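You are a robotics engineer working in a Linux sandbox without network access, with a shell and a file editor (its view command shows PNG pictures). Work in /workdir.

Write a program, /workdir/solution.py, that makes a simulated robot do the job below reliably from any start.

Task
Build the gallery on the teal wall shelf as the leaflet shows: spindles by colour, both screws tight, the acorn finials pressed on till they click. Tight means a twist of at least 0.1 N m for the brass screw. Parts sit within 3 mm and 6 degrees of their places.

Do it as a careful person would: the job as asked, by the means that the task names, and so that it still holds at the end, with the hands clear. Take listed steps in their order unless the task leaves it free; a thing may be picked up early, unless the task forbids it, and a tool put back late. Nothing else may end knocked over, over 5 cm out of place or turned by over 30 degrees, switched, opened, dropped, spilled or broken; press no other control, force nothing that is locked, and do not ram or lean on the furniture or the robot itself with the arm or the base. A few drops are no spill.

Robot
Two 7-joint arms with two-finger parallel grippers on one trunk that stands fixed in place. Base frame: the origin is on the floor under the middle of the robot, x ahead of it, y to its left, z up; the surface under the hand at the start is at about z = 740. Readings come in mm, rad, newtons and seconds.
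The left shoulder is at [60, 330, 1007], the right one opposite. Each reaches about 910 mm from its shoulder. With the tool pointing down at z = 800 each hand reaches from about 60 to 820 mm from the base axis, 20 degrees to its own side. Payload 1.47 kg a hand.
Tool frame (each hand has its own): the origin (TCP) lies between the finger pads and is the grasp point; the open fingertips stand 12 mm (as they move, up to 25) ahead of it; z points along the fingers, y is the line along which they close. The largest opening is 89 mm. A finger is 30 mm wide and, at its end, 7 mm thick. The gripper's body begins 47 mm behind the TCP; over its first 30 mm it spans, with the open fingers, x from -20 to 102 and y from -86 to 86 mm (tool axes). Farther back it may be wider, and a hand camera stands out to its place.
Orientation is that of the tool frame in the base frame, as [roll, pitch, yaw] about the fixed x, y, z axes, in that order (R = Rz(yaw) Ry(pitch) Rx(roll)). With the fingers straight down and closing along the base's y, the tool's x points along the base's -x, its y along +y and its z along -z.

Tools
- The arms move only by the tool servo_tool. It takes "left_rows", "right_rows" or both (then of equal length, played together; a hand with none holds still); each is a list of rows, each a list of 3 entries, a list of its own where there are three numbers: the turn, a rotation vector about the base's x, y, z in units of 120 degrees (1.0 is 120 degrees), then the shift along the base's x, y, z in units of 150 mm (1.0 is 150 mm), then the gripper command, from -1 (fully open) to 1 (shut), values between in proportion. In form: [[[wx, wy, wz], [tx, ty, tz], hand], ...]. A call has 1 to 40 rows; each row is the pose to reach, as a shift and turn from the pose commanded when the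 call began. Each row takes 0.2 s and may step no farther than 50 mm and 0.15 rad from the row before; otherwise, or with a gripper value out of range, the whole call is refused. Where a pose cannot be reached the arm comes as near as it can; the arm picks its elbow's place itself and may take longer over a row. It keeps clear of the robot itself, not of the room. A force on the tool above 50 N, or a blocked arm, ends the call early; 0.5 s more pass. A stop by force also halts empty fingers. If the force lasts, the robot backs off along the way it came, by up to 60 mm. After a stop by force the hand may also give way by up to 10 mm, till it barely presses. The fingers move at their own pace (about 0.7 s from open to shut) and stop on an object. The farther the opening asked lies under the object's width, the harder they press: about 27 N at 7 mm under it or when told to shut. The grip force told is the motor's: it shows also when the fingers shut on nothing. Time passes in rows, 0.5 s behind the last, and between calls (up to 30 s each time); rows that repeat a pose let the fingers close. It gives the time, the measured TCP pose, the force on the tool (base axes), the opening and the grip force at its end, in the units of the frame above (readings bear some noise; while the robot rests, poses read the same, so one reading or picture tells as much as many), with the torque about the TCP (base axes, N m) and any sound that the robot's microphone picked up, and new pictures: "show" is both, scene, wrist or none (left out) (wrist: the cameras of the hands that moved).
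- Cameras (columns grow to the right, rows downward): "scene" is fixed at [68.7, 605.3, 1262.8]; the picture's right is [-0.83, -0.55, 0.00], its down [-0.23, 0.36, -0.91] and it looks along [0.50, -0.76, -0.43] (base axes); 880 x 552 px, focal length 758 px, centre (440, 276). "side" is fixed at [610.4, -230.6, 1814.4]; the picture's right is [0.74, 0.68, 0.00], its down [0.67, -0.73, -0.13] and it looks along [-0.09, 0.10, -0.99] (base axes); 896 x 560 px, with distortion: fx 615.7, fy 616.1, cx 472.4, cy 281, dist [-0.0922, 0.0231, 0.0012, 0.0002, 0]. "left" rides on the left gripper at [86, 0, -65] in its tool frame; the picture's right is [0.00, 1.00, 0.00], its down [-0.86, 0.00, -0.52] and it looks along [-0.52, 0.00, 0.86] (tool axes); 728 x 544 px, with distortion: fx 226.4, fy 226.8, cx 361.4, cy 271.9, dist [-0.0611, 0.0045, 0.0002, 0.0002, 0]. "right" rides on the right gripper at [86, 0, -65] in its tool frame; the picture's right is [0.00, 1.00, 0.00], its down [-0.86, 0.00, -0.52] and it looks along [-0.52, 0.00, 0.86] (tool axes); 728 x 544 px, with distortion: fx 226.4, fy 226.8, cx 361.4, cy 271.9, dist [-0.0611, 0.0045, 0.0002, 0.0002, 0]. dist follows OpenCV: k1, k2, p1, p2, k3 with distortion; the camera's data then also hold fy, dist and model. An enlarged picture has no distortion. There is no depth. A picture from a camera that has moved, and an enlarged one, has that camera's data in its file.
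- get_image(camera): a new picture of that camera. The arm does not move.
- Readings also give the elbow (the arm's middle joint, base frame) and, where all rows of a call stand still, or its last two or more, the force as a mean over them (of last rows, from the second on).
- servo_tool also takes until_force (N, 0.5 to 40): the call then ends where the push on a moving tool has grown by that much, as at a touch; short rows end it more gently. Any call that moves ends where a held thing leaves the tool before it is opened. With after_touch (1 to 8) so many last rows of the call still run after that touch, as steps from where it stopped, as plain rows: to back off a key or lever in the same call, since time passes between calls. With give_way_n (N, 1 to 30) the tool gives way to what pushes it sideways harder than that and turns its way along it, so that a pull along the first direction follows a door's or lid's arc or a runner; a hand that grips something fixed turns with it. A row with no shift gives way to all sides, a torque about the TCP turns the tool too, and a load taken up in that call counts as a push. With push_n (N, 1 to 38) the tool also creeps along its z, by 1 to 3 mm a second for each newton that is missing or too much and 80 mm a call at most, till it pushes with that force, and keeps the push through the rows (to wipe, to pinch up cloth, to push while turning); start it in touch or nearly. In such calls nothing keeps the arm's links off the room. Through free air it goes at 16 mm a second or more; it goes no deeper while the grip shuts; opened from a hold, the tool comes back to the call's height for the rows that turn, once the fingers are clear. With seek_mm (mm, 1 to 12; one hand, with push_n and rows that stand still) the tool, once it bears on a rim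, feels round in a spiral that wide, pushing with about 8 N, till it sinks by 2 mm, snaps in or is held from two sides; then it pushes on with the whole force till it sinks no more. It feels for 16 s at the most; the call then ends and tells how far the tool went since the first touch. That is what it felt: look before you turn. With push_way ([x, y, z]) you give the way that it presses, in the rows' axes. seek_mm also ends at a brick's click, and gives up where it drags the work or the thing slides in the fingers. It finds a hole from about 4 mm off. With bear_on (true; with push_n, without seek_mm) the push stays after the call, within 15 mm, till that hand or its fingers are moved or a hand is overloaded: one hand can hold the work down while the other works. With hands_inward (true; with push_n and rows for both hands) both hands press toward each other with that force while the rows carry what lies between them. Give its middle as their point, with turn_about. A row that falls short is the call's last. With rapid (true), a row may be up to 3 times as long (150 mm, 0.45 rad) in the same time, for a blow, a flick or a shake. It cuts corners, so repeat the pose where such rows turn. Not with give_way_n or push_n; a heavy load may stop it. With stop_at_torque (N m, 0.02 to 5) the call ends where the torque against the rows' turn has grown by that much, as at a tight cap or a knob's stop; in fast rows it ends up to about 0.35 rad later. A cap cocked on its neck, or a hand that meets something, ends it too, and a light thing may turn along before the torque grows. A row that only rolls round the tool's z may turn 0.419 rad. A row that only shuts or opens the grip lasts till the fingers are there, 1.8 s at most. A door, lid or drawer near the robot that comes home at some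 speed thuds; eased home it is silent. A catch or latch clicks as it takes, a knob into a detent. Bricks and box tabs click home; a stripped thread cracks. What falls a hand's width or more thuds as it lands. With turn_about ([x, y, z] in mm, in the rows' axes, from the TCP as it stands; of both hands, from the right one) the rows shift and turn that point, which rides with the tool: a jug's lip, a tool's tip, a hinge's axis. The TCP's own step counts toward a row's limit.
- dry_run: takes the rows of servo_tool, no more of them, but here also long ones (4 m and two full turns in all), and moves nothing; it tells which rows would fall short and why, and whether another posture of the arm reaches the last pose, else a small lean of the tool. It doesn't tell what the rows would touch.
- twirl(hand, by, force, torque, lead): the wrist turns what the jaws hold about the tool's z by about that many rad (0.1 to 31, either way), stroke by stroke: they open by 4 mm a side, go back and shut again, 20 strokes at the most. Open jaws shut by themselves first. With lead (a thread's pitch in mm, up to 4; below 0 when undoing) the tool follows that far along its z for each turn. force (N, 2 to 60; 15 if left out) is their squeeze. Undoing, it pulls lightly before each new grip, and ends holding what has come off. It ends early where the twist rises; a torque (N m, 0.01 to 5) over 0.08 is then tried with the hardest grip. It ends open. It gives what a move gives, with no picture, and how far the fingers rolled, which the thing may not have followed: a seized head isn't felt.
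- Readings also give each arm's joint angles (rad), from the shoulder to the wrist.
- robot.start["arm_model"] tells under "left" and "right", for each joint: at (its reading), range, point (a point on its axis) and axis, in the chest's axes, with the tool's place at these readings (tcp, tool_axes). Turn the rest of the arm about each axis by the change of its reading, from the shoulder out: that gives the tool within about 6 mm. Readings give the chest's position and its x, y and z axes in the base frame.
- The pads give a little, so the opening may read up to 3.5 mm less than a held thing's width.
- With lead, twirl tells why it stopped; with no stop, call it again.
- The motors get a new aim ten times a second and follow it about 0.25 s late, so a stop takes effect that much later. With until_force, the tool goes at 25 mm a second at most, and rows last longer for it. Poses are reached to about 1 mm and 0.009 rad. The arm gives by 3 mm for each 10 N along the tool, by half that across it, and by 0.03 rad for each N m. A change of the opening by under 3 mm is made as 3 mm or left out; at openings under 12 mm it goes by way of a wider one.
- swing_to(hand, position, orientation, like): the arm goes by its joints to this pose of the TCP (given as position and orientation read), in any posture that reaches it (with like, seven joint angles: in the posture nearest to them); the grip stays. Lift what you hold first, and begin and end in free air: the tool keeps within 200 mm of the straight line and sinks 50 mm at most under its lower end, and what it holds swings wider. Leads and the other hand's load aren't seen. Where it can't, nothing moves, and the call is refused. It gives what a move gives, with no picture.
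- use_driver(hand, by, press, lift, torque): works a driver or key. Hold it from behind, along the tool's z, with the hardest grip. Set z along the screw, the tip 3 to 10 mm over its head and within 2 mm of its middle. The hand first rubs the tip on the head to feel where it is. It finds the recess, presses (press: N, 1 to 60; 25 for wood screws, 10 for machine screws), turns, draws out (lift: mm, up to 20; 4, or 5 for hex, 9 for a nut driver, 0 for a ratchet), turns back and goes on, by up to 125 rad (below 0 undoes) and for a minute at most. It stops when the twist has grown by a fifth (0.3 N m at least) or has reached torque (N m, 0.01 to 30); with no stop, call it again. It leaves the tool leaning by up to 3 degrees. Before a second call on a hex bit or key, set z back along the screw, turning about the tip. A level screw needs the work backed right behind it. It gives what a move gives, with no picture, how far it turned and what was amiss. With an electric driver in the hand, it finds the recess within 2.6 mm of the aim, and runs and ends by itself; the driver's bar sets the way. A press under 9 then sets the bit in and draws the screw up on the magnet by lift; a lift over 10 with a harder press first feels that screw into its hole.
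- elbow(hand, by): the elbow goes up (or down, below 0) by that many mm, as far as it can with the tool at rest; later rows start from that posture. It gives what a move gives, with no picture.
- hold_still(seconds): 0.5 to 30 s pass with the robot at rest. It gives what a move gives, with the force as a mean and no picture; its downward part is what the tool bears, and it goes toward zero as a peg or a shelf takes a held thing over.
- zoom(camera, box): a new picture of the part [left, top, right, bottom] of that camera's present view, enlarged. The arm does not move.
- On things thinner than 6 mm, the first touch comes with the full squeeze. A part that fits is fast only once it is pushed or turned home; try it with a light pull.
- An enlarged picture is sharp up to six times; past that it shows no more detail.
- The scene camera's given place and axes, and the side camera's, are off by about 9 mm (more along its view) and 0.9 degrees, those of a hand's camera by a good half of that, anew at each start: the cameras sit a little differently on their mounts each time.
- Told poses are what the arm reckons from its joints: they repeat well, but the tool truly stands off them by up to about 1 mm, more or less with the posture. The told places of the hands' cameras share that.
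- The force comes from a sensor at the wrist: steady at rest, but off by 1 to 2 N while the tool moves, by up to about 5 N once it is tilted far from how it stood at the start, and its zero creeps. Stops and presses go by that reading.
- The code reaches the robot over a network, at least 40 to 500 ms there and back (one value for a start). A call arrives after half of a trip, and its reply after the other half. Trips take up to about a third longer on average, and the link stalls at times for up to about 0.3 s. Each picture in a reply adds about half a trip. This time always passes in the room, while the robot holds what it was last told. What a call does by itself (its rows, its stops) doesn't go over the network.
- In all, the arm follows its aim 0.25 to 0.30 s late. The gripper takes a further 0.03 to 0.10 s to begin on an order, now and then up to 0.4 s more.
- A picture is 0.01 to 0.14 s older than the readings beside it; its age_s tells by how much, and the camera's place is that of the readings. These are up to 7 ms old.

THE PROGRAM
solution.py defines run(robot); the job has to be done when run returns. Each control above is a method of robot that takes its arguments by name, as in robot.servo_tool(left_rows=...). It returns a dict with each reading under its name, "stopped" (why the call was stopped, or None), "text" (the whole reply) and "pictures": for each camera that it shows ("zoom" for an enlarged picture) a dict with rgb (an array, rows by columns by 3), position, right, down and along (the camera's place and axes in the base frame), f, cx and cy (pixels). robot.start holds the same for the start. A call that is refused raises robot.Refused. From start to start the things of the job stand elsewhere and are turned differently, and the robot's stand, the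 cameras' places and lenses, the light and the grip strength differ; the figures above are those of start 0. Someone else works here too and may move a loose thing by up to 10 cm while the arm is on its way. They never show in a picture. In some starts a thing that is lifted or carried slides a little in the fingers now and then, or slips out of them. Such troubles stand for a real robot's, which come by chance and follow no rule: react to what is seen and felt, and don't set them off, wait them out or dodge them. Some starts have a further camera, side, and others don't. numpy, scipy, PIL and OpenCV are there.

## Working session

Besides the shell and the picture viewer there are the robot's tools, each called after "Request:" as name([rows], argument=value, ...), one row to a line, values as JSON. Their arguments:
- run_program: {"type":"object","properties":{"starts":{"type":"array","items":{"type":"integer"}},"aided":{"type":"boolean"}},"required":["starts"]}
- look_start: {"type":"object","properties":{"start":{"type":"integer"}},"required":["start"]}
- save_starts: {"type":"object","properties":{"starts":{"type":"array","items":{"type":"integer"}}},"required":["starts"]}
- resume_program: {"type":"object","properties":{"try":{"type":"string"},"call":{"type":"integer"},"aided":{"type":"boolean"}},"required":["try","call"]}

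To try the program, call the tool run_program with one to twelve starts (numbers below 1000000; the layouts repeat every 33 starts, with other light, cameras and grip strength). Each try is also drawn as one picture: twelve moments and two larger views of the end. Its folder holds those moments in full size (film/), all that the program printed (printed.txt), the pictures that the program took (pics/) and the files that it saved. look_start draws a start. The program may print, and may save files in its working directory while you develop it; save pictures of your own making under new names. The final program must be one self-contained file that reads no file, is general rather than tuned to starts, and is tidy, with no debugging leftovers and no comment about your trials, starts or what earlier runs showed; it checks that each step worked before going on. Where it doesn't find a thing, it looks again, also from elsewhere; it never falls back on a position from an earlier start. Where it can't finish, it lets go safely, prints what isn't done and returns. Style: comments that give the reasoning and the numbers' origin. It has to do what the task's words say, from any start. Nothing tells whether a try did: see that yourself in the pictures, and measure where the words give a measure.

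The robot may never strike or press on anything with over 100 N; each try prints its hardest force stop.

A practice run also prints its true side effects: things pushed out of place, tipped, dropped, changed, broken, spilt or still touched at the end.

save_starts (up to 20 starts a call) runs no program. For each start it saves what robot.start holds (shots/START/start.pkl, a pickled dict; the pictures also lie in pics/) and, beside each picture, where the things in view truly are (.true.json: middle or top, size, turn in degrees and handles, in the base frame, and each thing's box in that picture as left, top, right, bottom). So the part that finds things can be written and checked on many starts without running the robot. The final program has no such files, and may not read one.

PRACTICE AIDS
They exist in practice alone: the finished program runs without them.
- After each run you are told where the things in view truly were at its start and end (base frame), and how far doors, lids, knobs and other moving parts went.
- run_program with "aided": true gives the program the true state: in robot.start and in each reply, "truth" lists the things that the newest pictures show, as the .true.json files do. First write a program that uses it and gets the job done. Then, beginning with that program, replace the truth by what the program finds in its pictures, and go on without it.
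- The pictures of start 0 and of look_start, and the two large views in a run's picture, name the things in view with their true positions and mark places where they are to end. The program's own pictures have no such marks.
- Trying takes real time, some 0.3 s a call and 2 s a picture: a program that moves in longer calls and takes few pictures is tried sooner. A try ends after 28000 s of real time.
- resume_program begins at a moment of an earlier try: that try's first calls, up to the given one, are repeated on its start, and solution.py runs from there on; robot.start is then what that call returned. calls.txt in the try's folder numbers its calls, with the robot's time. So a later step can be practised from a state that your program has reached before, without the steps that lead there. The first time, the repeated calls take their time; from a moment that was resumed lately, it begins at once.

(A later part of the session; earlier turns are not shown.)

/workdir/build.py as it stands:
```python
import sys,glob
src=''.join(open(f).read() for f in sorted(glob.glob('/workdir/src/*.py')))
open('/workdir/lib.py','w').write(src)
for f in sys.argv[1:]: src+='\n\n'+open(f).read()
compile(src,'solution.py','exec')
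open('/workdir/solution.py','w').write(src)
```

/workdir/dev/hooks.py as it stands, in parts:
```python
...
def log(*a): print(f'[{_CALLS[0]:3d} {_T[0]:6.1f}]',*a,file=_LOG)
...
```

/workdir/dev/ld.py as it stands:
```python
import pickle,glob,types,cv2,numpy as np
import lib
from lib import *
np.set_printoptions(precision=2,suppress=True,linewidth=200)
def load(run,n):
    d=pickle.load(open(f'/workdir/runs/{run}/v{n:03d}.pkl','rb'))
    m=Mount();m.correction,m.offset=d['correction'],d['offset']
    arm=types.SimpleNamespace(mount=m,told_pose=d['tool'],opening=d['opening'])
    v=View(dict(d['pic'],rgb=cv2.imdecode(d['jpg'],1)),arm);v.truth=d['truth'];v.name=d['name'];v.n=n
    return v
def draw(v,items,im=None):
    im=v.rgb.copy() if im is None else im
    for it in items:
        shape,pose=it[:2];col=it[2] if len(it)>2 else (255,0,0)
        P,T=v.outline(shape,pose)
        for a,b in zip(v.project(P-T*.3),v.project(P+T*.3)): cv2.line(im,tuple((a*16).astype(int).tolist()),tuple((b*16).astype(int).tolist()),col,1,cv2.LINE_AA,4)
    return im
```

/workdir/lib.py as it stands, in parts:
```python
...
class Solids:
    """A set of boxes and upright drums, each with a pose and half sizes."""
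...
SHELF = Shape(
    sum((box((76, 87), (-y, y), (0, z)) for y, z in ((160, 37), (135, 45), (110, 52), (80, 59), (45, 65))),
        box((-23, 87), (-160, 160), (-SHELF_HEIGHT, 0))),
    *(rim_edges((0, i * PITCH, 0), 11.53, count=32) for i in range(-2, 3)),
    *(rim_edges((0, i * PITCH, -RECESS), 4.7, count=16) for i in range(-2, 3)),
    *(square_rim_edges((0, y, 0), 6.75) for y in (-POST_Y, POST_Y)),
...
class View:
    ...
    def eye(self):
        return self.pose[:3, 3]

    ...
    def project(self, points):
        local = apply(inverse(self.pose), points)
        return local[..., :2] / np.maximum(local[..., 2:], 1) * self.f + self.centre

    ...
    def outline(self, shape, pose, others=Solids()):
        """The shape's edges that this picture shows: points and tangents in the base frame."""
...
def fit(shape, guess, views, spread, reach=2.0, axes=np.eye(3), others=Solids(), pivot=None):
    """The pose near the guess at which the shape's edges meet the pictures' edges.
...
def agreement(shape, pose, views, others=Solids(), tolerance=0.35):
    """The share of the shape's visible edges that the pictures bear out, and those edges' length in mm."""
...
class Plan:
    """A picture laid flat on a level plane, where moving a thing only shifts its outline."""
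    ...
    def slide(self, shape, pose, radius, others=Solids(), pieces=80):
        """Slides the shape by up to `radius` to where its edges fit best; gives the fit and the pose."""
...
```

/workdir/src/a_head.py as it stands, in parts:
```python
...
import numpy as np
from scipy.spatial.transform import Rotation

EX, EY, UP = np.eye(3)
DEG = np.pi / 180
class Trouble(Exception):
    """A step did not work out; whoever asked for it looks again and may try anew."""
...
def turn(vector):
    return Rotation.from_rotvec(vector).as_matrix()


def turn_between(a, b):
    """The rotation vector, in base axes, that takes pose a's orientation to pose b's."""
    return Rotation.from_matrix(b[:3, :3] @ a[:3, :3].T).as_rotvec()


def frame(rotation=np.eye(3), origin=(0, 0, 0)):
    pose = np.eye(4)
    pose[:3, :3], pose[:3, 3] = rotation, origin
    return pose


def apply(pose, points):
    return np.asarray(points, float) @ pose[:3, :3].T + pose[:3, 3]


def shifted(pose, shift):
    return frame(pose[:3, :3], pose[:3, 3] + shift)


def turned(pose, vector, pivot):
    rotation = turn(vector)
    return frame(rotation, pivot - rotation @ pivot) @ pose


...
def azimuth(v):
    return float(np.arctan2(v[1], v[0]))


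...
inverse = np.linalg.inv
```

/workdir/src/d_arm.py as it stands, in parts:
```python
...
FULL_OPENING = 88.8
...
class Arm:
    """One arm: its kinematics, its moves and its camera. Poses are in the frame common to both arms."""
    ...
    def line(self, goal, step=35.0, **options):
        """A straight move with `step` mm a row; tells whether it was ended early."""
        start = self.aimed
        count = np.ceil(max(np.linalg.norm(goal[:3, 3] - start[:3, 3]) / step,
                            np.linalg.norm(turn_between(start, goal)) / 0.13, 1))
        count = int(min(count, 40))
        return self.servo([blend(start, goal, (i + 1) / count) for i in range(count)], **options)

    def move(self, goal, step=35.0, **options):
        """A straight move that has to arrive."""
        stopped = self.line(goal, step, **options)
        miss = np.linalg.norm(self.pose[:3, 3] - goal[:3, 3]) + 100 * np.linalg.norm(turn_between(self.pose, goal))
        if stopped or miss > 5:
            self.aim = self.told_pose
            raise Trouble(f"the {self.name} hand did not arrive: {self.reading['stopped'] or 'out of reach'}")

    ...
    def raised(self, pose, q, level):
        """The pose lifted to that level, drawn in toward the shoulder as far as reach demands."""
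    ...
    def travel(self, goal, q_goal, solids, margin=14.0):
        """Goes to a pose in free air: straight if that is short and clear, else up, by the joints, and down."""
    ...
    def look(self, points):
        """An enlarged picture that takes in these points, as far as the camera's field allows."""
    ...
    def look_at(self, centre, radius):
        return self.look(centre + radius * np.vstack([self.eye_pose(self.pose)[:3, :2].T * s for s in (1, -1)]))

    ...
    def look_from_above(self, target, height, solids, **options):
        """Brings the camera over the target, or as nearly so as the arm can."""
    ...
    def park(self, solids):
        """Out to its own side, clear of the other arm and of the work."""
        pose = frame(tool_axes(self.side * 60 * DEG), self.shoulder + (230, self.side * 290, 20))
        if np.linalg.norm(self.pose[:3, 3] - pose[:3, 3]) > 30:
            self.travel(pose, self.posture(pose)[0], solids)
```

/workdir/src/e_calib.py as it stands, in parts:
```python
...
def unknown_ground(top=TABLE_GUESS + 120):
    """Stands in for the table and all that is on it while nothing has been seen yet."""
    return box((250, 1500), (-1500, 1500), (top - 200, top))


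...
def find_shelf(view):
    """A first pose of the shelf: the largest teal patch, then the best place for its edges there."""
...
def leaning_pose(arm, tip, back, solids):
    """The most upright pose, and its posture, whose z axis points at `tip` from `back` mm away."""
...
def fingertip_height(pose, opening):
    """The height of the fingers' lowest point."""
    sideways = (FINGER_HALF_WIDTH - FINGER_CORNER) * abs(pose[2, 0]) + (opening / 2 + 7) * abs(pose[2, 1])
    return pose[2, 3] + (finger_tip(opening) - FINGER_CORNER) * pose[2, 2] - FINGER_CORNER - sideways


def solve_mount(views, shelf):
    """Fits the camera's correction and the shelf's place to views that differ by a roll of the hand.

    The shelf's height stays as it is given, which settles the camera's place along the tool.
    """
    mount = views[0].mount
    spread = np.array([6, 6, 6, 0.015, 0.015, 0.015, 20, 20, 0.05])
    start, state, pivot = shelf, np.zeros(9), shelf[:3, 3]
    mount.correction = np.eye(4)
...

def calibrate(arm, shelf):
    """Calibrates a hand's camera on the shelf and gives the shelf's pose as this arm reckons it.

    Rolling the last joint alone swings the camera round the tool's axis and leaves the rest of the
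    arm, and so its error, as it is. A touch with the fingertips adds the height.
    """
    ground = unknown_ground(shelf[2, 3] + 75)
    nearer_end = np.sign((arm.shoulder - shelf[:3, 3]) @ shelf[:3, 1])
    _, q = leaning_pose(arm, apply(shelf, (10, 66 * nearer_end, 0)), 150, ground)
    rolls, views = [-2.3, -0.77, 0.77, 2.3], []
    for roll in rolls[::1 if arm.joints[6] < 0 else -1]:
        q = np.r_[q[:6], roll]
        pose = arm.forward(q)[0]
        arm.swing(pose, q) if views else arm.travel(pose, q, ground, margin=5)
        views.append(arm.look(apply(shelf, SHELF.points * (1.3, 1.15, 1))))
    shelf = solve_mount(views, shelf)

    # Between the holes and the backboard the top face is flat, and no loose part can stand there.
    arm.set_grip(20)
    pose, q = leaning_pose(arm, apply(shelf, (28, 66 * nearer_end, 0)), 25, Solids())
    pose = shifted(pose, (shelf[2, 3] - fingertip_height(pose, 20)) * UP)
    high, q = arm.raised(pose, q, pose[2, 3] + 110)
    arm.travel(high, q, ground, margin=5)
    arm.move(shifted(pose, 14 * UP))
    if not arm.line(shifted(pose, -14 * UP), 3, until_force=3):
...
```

```bash
cd /workdir && cut -c1-200 runs/008_start1/log.txt; ls runs/008_start1; cat mont.py
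```

```text
[  1    3.4]    l swing_to   p [ 290.5  619.6 1027.2] yaw 60 tilt -0 w 88.8 0.1 F [-0.2 -0.1 -0.2] T [ 0.01 -0.02  0.  ] q [-0.93 -0.37  0.03  2.23  0.01  1.28  0.14]  
[  2    5.2]    r servo_tool 4  p [ 576.2 -102.2 1049. ] yaw 160 tilt 19 w 88.8 0.0 F [-0.2  0.  -0.3] T [ 0.   -0.01  0.  ] q [ 0.41  0.62 -0.17  0.93  0.3   1.87 -2.48]  
[  3    5.2] view 0 right f 208
[  3    5.2] shelf [713.2  20.8 769. ] -2.4492935982947064e-16
[  4    8.6]    r servo_tool 6  p [711.8 -50.  919.6] yaw 157 tilt -3 w 88.8 0.0 F [-0.3  0.   0.3] T [-0.01 -0.03  0.  ] q [ 0.5   0.9  -0.2   0.88  0.17  1.29 -2.39]  
[  5    8.6] view 1 right f 386
[  6   12.7]    r swing_to   p [711.2 -50.  918.5] yaw 69 tilt 4 w 88.8 0.0 F [-0.3  0.4  0.1] T [-0.06 -0.04 -0.01] q [ 0.37  0.89  0.08  0.89 -0.06  1.28 -0.77]  
[  7   12.7] view 2 right f 312
[  8   15.9]    r swing_to   p [711.3 -50.6 918.1] yaw -19 tilt 4 w 88.8 0.0 F [-0.1  0.2  0.5] T [-0.03 -0.01  0.  ] q [ 0.39  0.89  0.04  0.88 -0.04  1.28  0.76]  
[  9   15.9] view 3 right f 424
[ 10   19.0]    r swing_to   p [711.3 -50.1 918.9] yaw -107 tilt -3 w 88.8 0.1 F [-0.2  0.3  0.3] T [-0.05 -0.02 -0.01] q [ 0.39  0.89  0.03  0.89 -0.02  1.28  2.29]  
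[ 11   19.0] view 4 right f 374
[ 12   21.8]    r servo_tool 1  p [711.5 -50.2 918.2] yaw -107 tilt -3 w 19.5 0.1 F [-0.3  0.2  0.2] T [-0.04 -0.04 -0.01] q [ 0.39  0.89  0.03  0.89 -0.02  1.28  2.28]  
[ 13   25.3]    r swing_to   p [715.3 -50.9 904.6] yaw 23 tilt 5 w 19.5 0.1 F [-0.2  0.2  0.2] T [-0.03 -0.03 -0.01] q [ 0.44  0.91 -0.07  0.89  0.06  1.26 -0.02]  
[ 14   27.5]    r servo_tool 3  p [734.5 -42.8 809.8] yaw 23 tilt 5 w 19.5 0.0 F [0.  0.1 0.1] T [-0.02  0.    0.  ] q [ 0.43  1.12 -0.07  0.78  0.06  1.15 -0.02]  
[ 15   29.7]    r servo_tool 10 {'until_force': 3} p [733.9 -42.8 795.7] yaw 23 tilt 5 w 19.5 0.0 F [-0.3  0.   0.7] T [-0.02 -0.01  0.01] q [ 0.43  1.13 -0.06  0.8   0.06  1.12 -0.02] stopped in row 
[ 16   31.2]    r servo_tool 4  p [714.6 -50.  903.9] yaw 23 tilt 5 w 88.4 0.0 F [ 0.2  0.  -0.2] T [-0.01  0.03  0.  ] q [ 0.43  0.92 -0.06  0.88  0.05  1.26 -0.02]  
[ 16   31.2] CAL right [706.42  23.74 769.64] 0.01795395628527196 [ 3.   -3.15  4.97] [ 4.59 12.66 -8.32]
[ 17   34.8]    r swing_to   p [ 535.   -41.7 1005.4] yaw -0 tilt 19 w 88.4 0.0 F [-0.1  0.2  0.2] T [-0.04 -0.01  0.  ] q [ 0.64  0.07 -0.04  1.95 -0.23  0.86  0.74]  
[ 18   34.8] view 5 right f 497
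[ 19   37.2]    r servo_tool 6  p [ 735.1  -37.5 1006.5] yaw -0 tilt 19 w 88.8 0.2 F [-0.2  0.3  1.1] T [-0.04  0.01 -0.01] q [ 0.48  0.76 -0.06  0.93 -0.1   1.15  0.48]  
[ 20   37.2] view 6 right f 499
[ 21   39.1]    r swing_to   p [ 745.6 -287.  1004.6] yaw -20 tilt 19 w 88.4 0.1 F [-0.1  0.3 -0.3] T [-0.06  0.   -0.04] q [ 0.07  0.51  0.04  1.34 -0.18  0.99  0.54]  
[ 22   39.1] view 7 right f 497
[ 23   41.6]    r swing_to   p [ 545.8 -290.4 1005.7] yaw -21 tilt 19 w 88.4 0.0 F [-0.2  0.1  0. ] T [-0.02 -0.03  0.  ] q [ 0.08 -0.17  0.05  2.22 -0.19  0.81  0.61]  
[ 24   41.6] view 8 right f 498
[ 25   44.1]    r swing_to   p [ 289.6 -620.2 1027.4] yaw -60 tilt -0 w 88.4 0.0 F [-0.2  0.4  0. ] T [-0.07 -0.02  0.  ] q [-0.93 -0.36  0.02  2.23  0.01  1.28  0.14]  
[ 26   47.0]    l swing_to   p [ 582.1  479.8 1015.1] yaw 87 tilt -1 w 88.8 0.1 F [-0.1  0.  -0.1] T [0.01 0.   0.  ] q [-0.28  0.19 -0.01  1.68  0.03  1.23  1.22]  
[ 27   50.0]    l swing_to   p [703.3  95.3 918.7] yaw 113 tilt -3 w 88.8 0.0 F [-0.1  0.2  0.1] T [-0.03 -0.01  0.  ] q [ 0.39  0.75 -0.06  1.12  0.04  1.19  2.3 ]  
[ 28   50.0] view 9 left f 376
[ 29   54.0]    l swing_to   p [702.9  94.2 918.9] yaw 25 tilt 3 w 88.8 0.1 F [-0.2  0.2  0. ] T [-0.02 -0.02  0.  ] q [ 0.38  0.74 -0.06  1.13  0.04  1.18  0.78]  
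[ 30   54.0] view 10 left f 436
[ 31   57.2]    l swing_to   p [702.9  94.6 919.7] yaw -63 tilt 4 w 88.8 0.0 F [-0.2  0.2 -0.2] T [-0.01 -0.04  0.  ] q [ 0.38  0.74 -0.04  1.13  0.04  1.18 -0.76]  
[ 32   57.2] view 11 left f 313
[ 33   60.4]    l swing_to   p [703.2  94.3 919.6] yaw -151 tilt -3 w 88.8 0.0 F [-0.2  0.3 -0.3] T [-0.03 -0.03 -0.01] q [ 0.39  0.74 -0.07  1.13  0.05  1.18 -2.3 ]  
[ 34   60.4] view 12 left f 385
[ 35   63.4]    l servo_tool 1  p [703.2  94.5 919.5] yaw -150 tilt -3 w 19.5 0.1 F [-0.2  0.3 -0.3] T [-0.03 -0.03 -0.01] q [ 0.39  0.74 -0.07  1.13  0.05  1.18 -2.29]  
[ 36   66.9]    l swing_to   p [734.4  88.  905.9] yaw -20 tilt 5 w 19.5 0.1 F [-0.3  0.1 -0.1] T [-0.01 -0.05  0.  ] q [ 0.39  0.95 -0.1   0.82  0.09  1.29 -0.03]  
[ 37   69.0]    l servo_tool 3  p [734.6  87.7 810.5] yaw -20 tilt 5 w 19.5 0.0 F [-0.2  0.1  0. ] T [-0.01 -0.02  0.  ] q [ 0.39  1.01 -0.09  0.99  0.09  1.06 -0.04]  
[ 38   71.2]    l servo_tool 10 {'until_force': 3} p [734.5  87.6 795.3] yaw -20 tilt 5 w 19.5 0.0 F [0.  0.2 0.5] T [-0.03 -0.01  0.  ] q [ 0.39  1.03 -0.09  0.99  0.09  1.03 -0.04] stopped in row 7 
[ 39   72.8]    l servo_tool 4  p [734.6  88.4 904.4] yaw -20 tilt 5 w 88.8 0.1 F [-0.3  0.2 -0.8] T [-0.02 -0.04 -0.01] q [ 0.38  0.94 -0.09  0.84  0.07  1.27 -0.03]  
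[ 39   72.8] CAL left [706.84  21.61 769.26] -0.02380750535478386 [2.14 0.79 1.67] [ 0.52 -5.75 24.12]
[ 40   76.5]    l swing_to   p [ 543.6  115.9 1001.4] yaw -19 tilt 19 w 88.8 0.1 F [0.  0.2 0. ] T [-0.01  0.   -0.01] q [ 0.31 -0.05  0.12  2.11 -0.04  0.75  0.13]  
[ 41   76.5] view 13 left f 496
[ 42   79.8]    l servo_tool 6  p [ 743.2  109.8 1001.9] yaw -19 tilt 19 w 88.8 0.1 F [0.  0.4 0. ] T [-0.05  0.   -0.03] q [ 0.23  0.63  0.12  1.18 -0.08  1.01  0.02]  
[ 43   79.8] view 14 left f 497
[ 44   81.7]    l swing_to   p [ 745.4  361.2 1002. ] yaw 2 tilt 19 w 88.8 0.1 F [0.  0.5 0. ] T [-0.05  0.01 -0.03] q [-0.06  0.48  0.01  1.4   0.01  0.92 -0.02]  
[ 45   81.7] view 15 left f 498
[ 46   85.0]    l swing_to   p [ 546.5  364.  1001.4] yaw 1 tilt 19 w 88.8 0.0 F [0.  0.2 0.1] T [-0.01  0.   -0.01] q [-0.08 -0.19  0.    2.26  0.03  0.74 -0.07]  
[ 47   85.0] view 16 left f 497
[ 48   87.4]    l swing_to   p [ 290.   619.9 1027.7] yaw 60 tilt 0 w 88.8 0.0 F [ 0.   0.3 -0.2] T [-0.03  0.01  0.01] q [-0.93 -0.37  0.03  2.24  0.01  1.27  0.14]  
calls.txt
film
film.png
log.txt
pics
printed.txt
shelf_left.pkl
shelf_right.pkl
solution.py
v000.pkl
v001.pkl
v002.pkl
v003.pkl
v004.pkl
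v005.pkl
v006.pkl
v007.pkl
v008.pkl
v009.pkl
v010.pkl
v011.pkl
v012.pkl
v013.pkl
v014.pkl
v015.pkl
v016.pkl
import sys,pickle,numpy as np
from PIL import Image, ImageDraw
def mont(ims,cols,out,scale=1.0,labels=None):
    ims=[Image.fromarray(i) if isinstance(i,np.ndarray) else i for i in ims]
    ims=[i.resize((int(i.width*scale),int(i.height*scale)),Image.LANCZOS) for i in ims]
    w=max(i.width for i in ims);h=max(i.height for i in ims)
    rows=(len(ims)+cols-1)//cols
    M=Image.new('RGB',(w*cols,h*rows))
    for k,i in enumerate(ims):
        M.paste(i,(w*(k%cols),h*(k//cols)))
        if labels: ImageDraw.Draw(M).text((w*(k%cols)+3,h*(k//cols)+3),str(labels[k]),fill=(255,0,255))
    M.save(out)
```

```bash
cd /workdir && python3 - <<'E'
s=open('src/e_calib.py').read()
a=s.index('def solve_mount');b=s.index('def calibrate')
new='''def shelf_in_view(view, shelf):
    """Points of the shelf's edges (its own frame) and their pixels, from a fit to this picture alone."""
    pivot = shelf[:3, 3]
    plan = Plan(view, pivot, 270, 1.2)
    guesses = [turned(shelf, twist * UP, pivot) @ frame(origin=(0, 0, lift))
               for twist in np.arange(-3, 3.1, 1) * DEG for lift in (-7, 0, 7)]
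    _, pose = max((plan.slide(SHELF, guess, 35, pieces=200) for guess in guesses), key=lambda found: found[0])
    for reach in (4, 2):
        pose = fit(SHELF, pose, [view], (10, 10, 10, 0.03, 0.03, 0.03), reach)
    share, length = agreement(SHELF, pose, [view])
    if share < 0.6 or length < 400:
        return None
    points = view.outline(SHELF, pose)[0][::5]
    return view, apply(inverse(pose), points), view.project(points)


def solve_mount(rolled, others, shelf):
    """Fits the camera's correction and the shelf's place to sightings of the shelf.

    The `rolled` ones differ by a roll of the hand only, so they share the arm's error. They leave
    two things open: the camera's place along the tool, which the shelf's given height settles, and
    its turn about the tool, which the `others` settle; each of those has an error of its own.
    """
    mount, pivot = rolled[0][0].mount, shelf[:3, 3]
    spread = np.r_[6, 6, 6, 0.012, 0.012, 0.012, 20, 20, 0.05, np.tile([0.7, 0.7, 0.7, 0.002, 0.002, 0.002], len(others))]

    def misfit(state):
        x = state * spread
        mount.correction = frame(turn(x[3:6]), x[:3])
        errors = np.vstack([np.zeros((len(rolled), 6)), x[9:].reshape(-1, 6)])
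        pose, parts = placed(x), [state]
        for (view, points, pixels), error in zip(rolled + others, errors):
            seen = view.project(apply(shifted(turned(pose, error[3:], view.eye), error[:3]), points))
            parts.append((seen - pixels).ravel() * 4 / np.sqrt(len(points)))  # a whole fit is good to 1/4 px
        return np.concatenate(parts)

    def placed(x):
        return shifted(turned(shelf, x[8] * UP, pivot), np.r_[x[6:8], 0])

    state = least_squares(misfit, np.zeros(len(spread))).x
    if np.sum(misfit(state) ** 2) > 400:
        raise Trouble("the calibration does not fit its own pictures")
    return placed(state * spread)


'''
s=s[:a]+new+s[b:]
open('src/e_calib.py','w').write(s)
s=open('src/a_head.py').read()
s=s.replace("from scipy.spatial","from scipy.optimize import least_squares\nfrom scipy.spatial")
open('src/a_head.py','w').write(s)
E
python3 build.py && cat > dev/t_cal.py <<'E'
import sys,time
sys.path.insert(0,'/workdir/dev')
from ld import *
run=sys.argv[1]
for name,ro,ot in(('right',[1,2,3,4],[0,5,6,7,8]),('left',[9,10,11,12],[13,14,15,16])):
    shelf=pickle.load(open(f'/workdir/runs/{run}/shelf_{name}.pkl','rb'))
    vs=[load(run,n) for n in ro+ot];m=vs[-1].mount
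    for v in vs: v.mount=m
    t=time.time()
    S=[shelf_in_view(v,shelf) for v in vs];print([s is not None for s in S],time.time()-t)
    for others in([],[s for s in S[4:] if s]):
        t=time.time();r=solve_mount([s for s in S[:4] if s],others,shelf)
        print(name,len(others),r[:3,3],'%.4f'%azimuth(r[:3,0]),m.correction[:3,3],turn_between(np.eye(4),m.correction)*1e3,'%.1fs'%(time.time()-t))
        print('   px',[float(np.sqrt(((v.project(apply(r,p))-px)**2).sum(1).mean()).round(2)) for v,p,px in [s for s in S if s]])
E
python3 dev/t_cal.py 008_start1
```

```text
[True, True, True, True, True, True, True, False, False] 1.2200140953063965
right 0 [706.98  23.91 769.64] 0.0098 [ 3.75 -3.18  5.01] [ 4.54  8.34 -1.18] 0.0s
   px [0.19, 0.39, 0.43, 0.34, 1.78, 1.61, 3.84]
right 3 [707.7   24.1  769.64] -0.0010 [ 4.76 -3.24  5.09] [4.19 2.45 7.89] 0.1s
   px [0.21, 0.4, 0.49, 0.33, 0.31, 0.73, 2.31]
[True, True, True, True, True, True, False, False] 0.9937336444854736
left 0 [707.86  21.46 769.26] -0.0091 [0.99 0.62 1.79] [ 0.2   1.52 11.29] 0.0s
   px [0.27, 0.39, 0.28, 0.28, 2.37, 1.17]
left 2 [708.34  21.38 769.26] -0.0021 [0.4  0.6  1.85] [0.26 5.13 5.27] 0.0s
   px [0.27, 0.43, 0.28, 0.33, 1.55, 0.19]
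```

```bash
cd /workdir && python3 - <<'E'
s=open('src/e_calib.py').read()
a=s.index('    shelf = solve_mount(views, shelf)\n')
new='''    rolled = sightings(views, shelf)
    if len(rolled) < 3:
        raise Trouble("the shelf was not seen well enough to calibrate on it")
    shelf = solve_mount(rolled, [], shelf)

    # Between the holes and the backboard the top face is flat, and no loose part can stand there.
    arm.grip = 20.0
    pose, q = leaning_pose(arm, apply(shelf, (28, 66 * nearer_end, 0)), 25, Solids())
    pose = shifted(pose, (shelf[2, 3] - fingertip_height(pose, arm.grip)) * UP)
    high, q = arm.raised(pose, q, pose[2, 3] + 110)
    arm.travel(high, q, ground, margin=5)
    arm.move(shifted(pose, 14 * UP))
    if not arm.line(shifted(pose, -14 * UP), 3, until_force=3):
        raise Trouble("the fingertips did not find the shelf's top")
    shelf = shifted(shelf, (fingertip_height(arm.pose, arm.opening) - shelf[2, 3]) * UP)
    arm.grip = FULL_OPENING
    arm.move(high)

    views = []
    for end in (-0.6 * nearer_end, nearer_end):
        arm.look_from_above(apply(shelf, (-20, 150 * end, 0)), 270, ground)
        views.append(arm.look(apply(shelf, SHELF.points * (1.2, 1.1, 1))))
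    return solve_mount(rolled, sightings(views, shelf), shelf)
'''
s=s[:a]+new
a=s.index('def shelf_in_view');b=s.index('def solve_mount')
s=s[:a]+'''def sightings(views, shelf):
    """For each view that shows the shelf well: the view, points of the shelf's edges, and their pixels."""
    pivot, found = shelf[:3, 3], []
    guesses = [turned(shelf, twist * UP, pivot) @ frame(origin=(0, 0, lift))
               for twist in np.arange(-3, 3.1, 1) * DEG for lift in (-7, 0, 7)]
    for view in views:
        plan = Plan(view, pivot, 270, 1.2)
        _, pose = max((plan.slide(SHELF, guess, 35, pieces=200) for guess in guesses), key=lambda slid: slid[0])
        for reach in (4, 2):
            pose = fit(SHELF, pose, [view], (10, 10, 10, 0.03, 0.03, 0.03), reach)
        share, length = agreement(SHELF, pose, [view])
        if share > 0.6 and length > 400:
            points = view.outline(SHELF, pose)[0][::5]
            found.append((view, apply(inverse(pose), points), view.project(points)))
    return found


'''+s[b:]
open('src/e_calib.py','w').write(s)
E
cat > dev/survey.py <<'E'
def run(robot):
    arms=[Arm(robot,n) for n in('left','right')];left,right=arms
    ground=unknown_ground()
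    left.park(ground)
    right.look_from_above(np.array([520,-80,770.]),370,ground,yaws=np.array([-20,0,20,160,180,200])*DEG)
    view=right.look_at(np.array([560,-80,770.]),420)
    shelf=find_shelf(view);log('shelf',shelf[:3,3],azimuth(shelf[:3,0]))
    tiles=lambda ys:[(x,y) for i,y in enumerate(ys) for x in ((-110,90) if i%2==0 else (90,-110))]
    for arm,ys in((right,(-70,-340)),(left,(70,340))):
        own=calibrate(arm,shelf);log('CAL',arm.name,own[:3,3],'%.4f'%azimuth(own[:3,0]),arm.mount.correction[:3,3],turn_between(np.eye(4),arm.mount.correction)*1e3)
        if arm is right: shelf=own
        arm.mount.offset=shelf[:3,3]-own[:3,3]
        for x,y in tiles(ys):
            c=apply(shelf,(x,y,-20));arm.look_from_above(c,340,ground,yaws=np.array([-20,0,20,160,180,200])*DEG);arm.look_at(c,175)
        _pk.dump(shelf,open(f'shelf.pkl','wb'))
        arm.park(ground)
E
python3 build.py dev/hooks.py dev/survey.py
```

```text
(no output)
```

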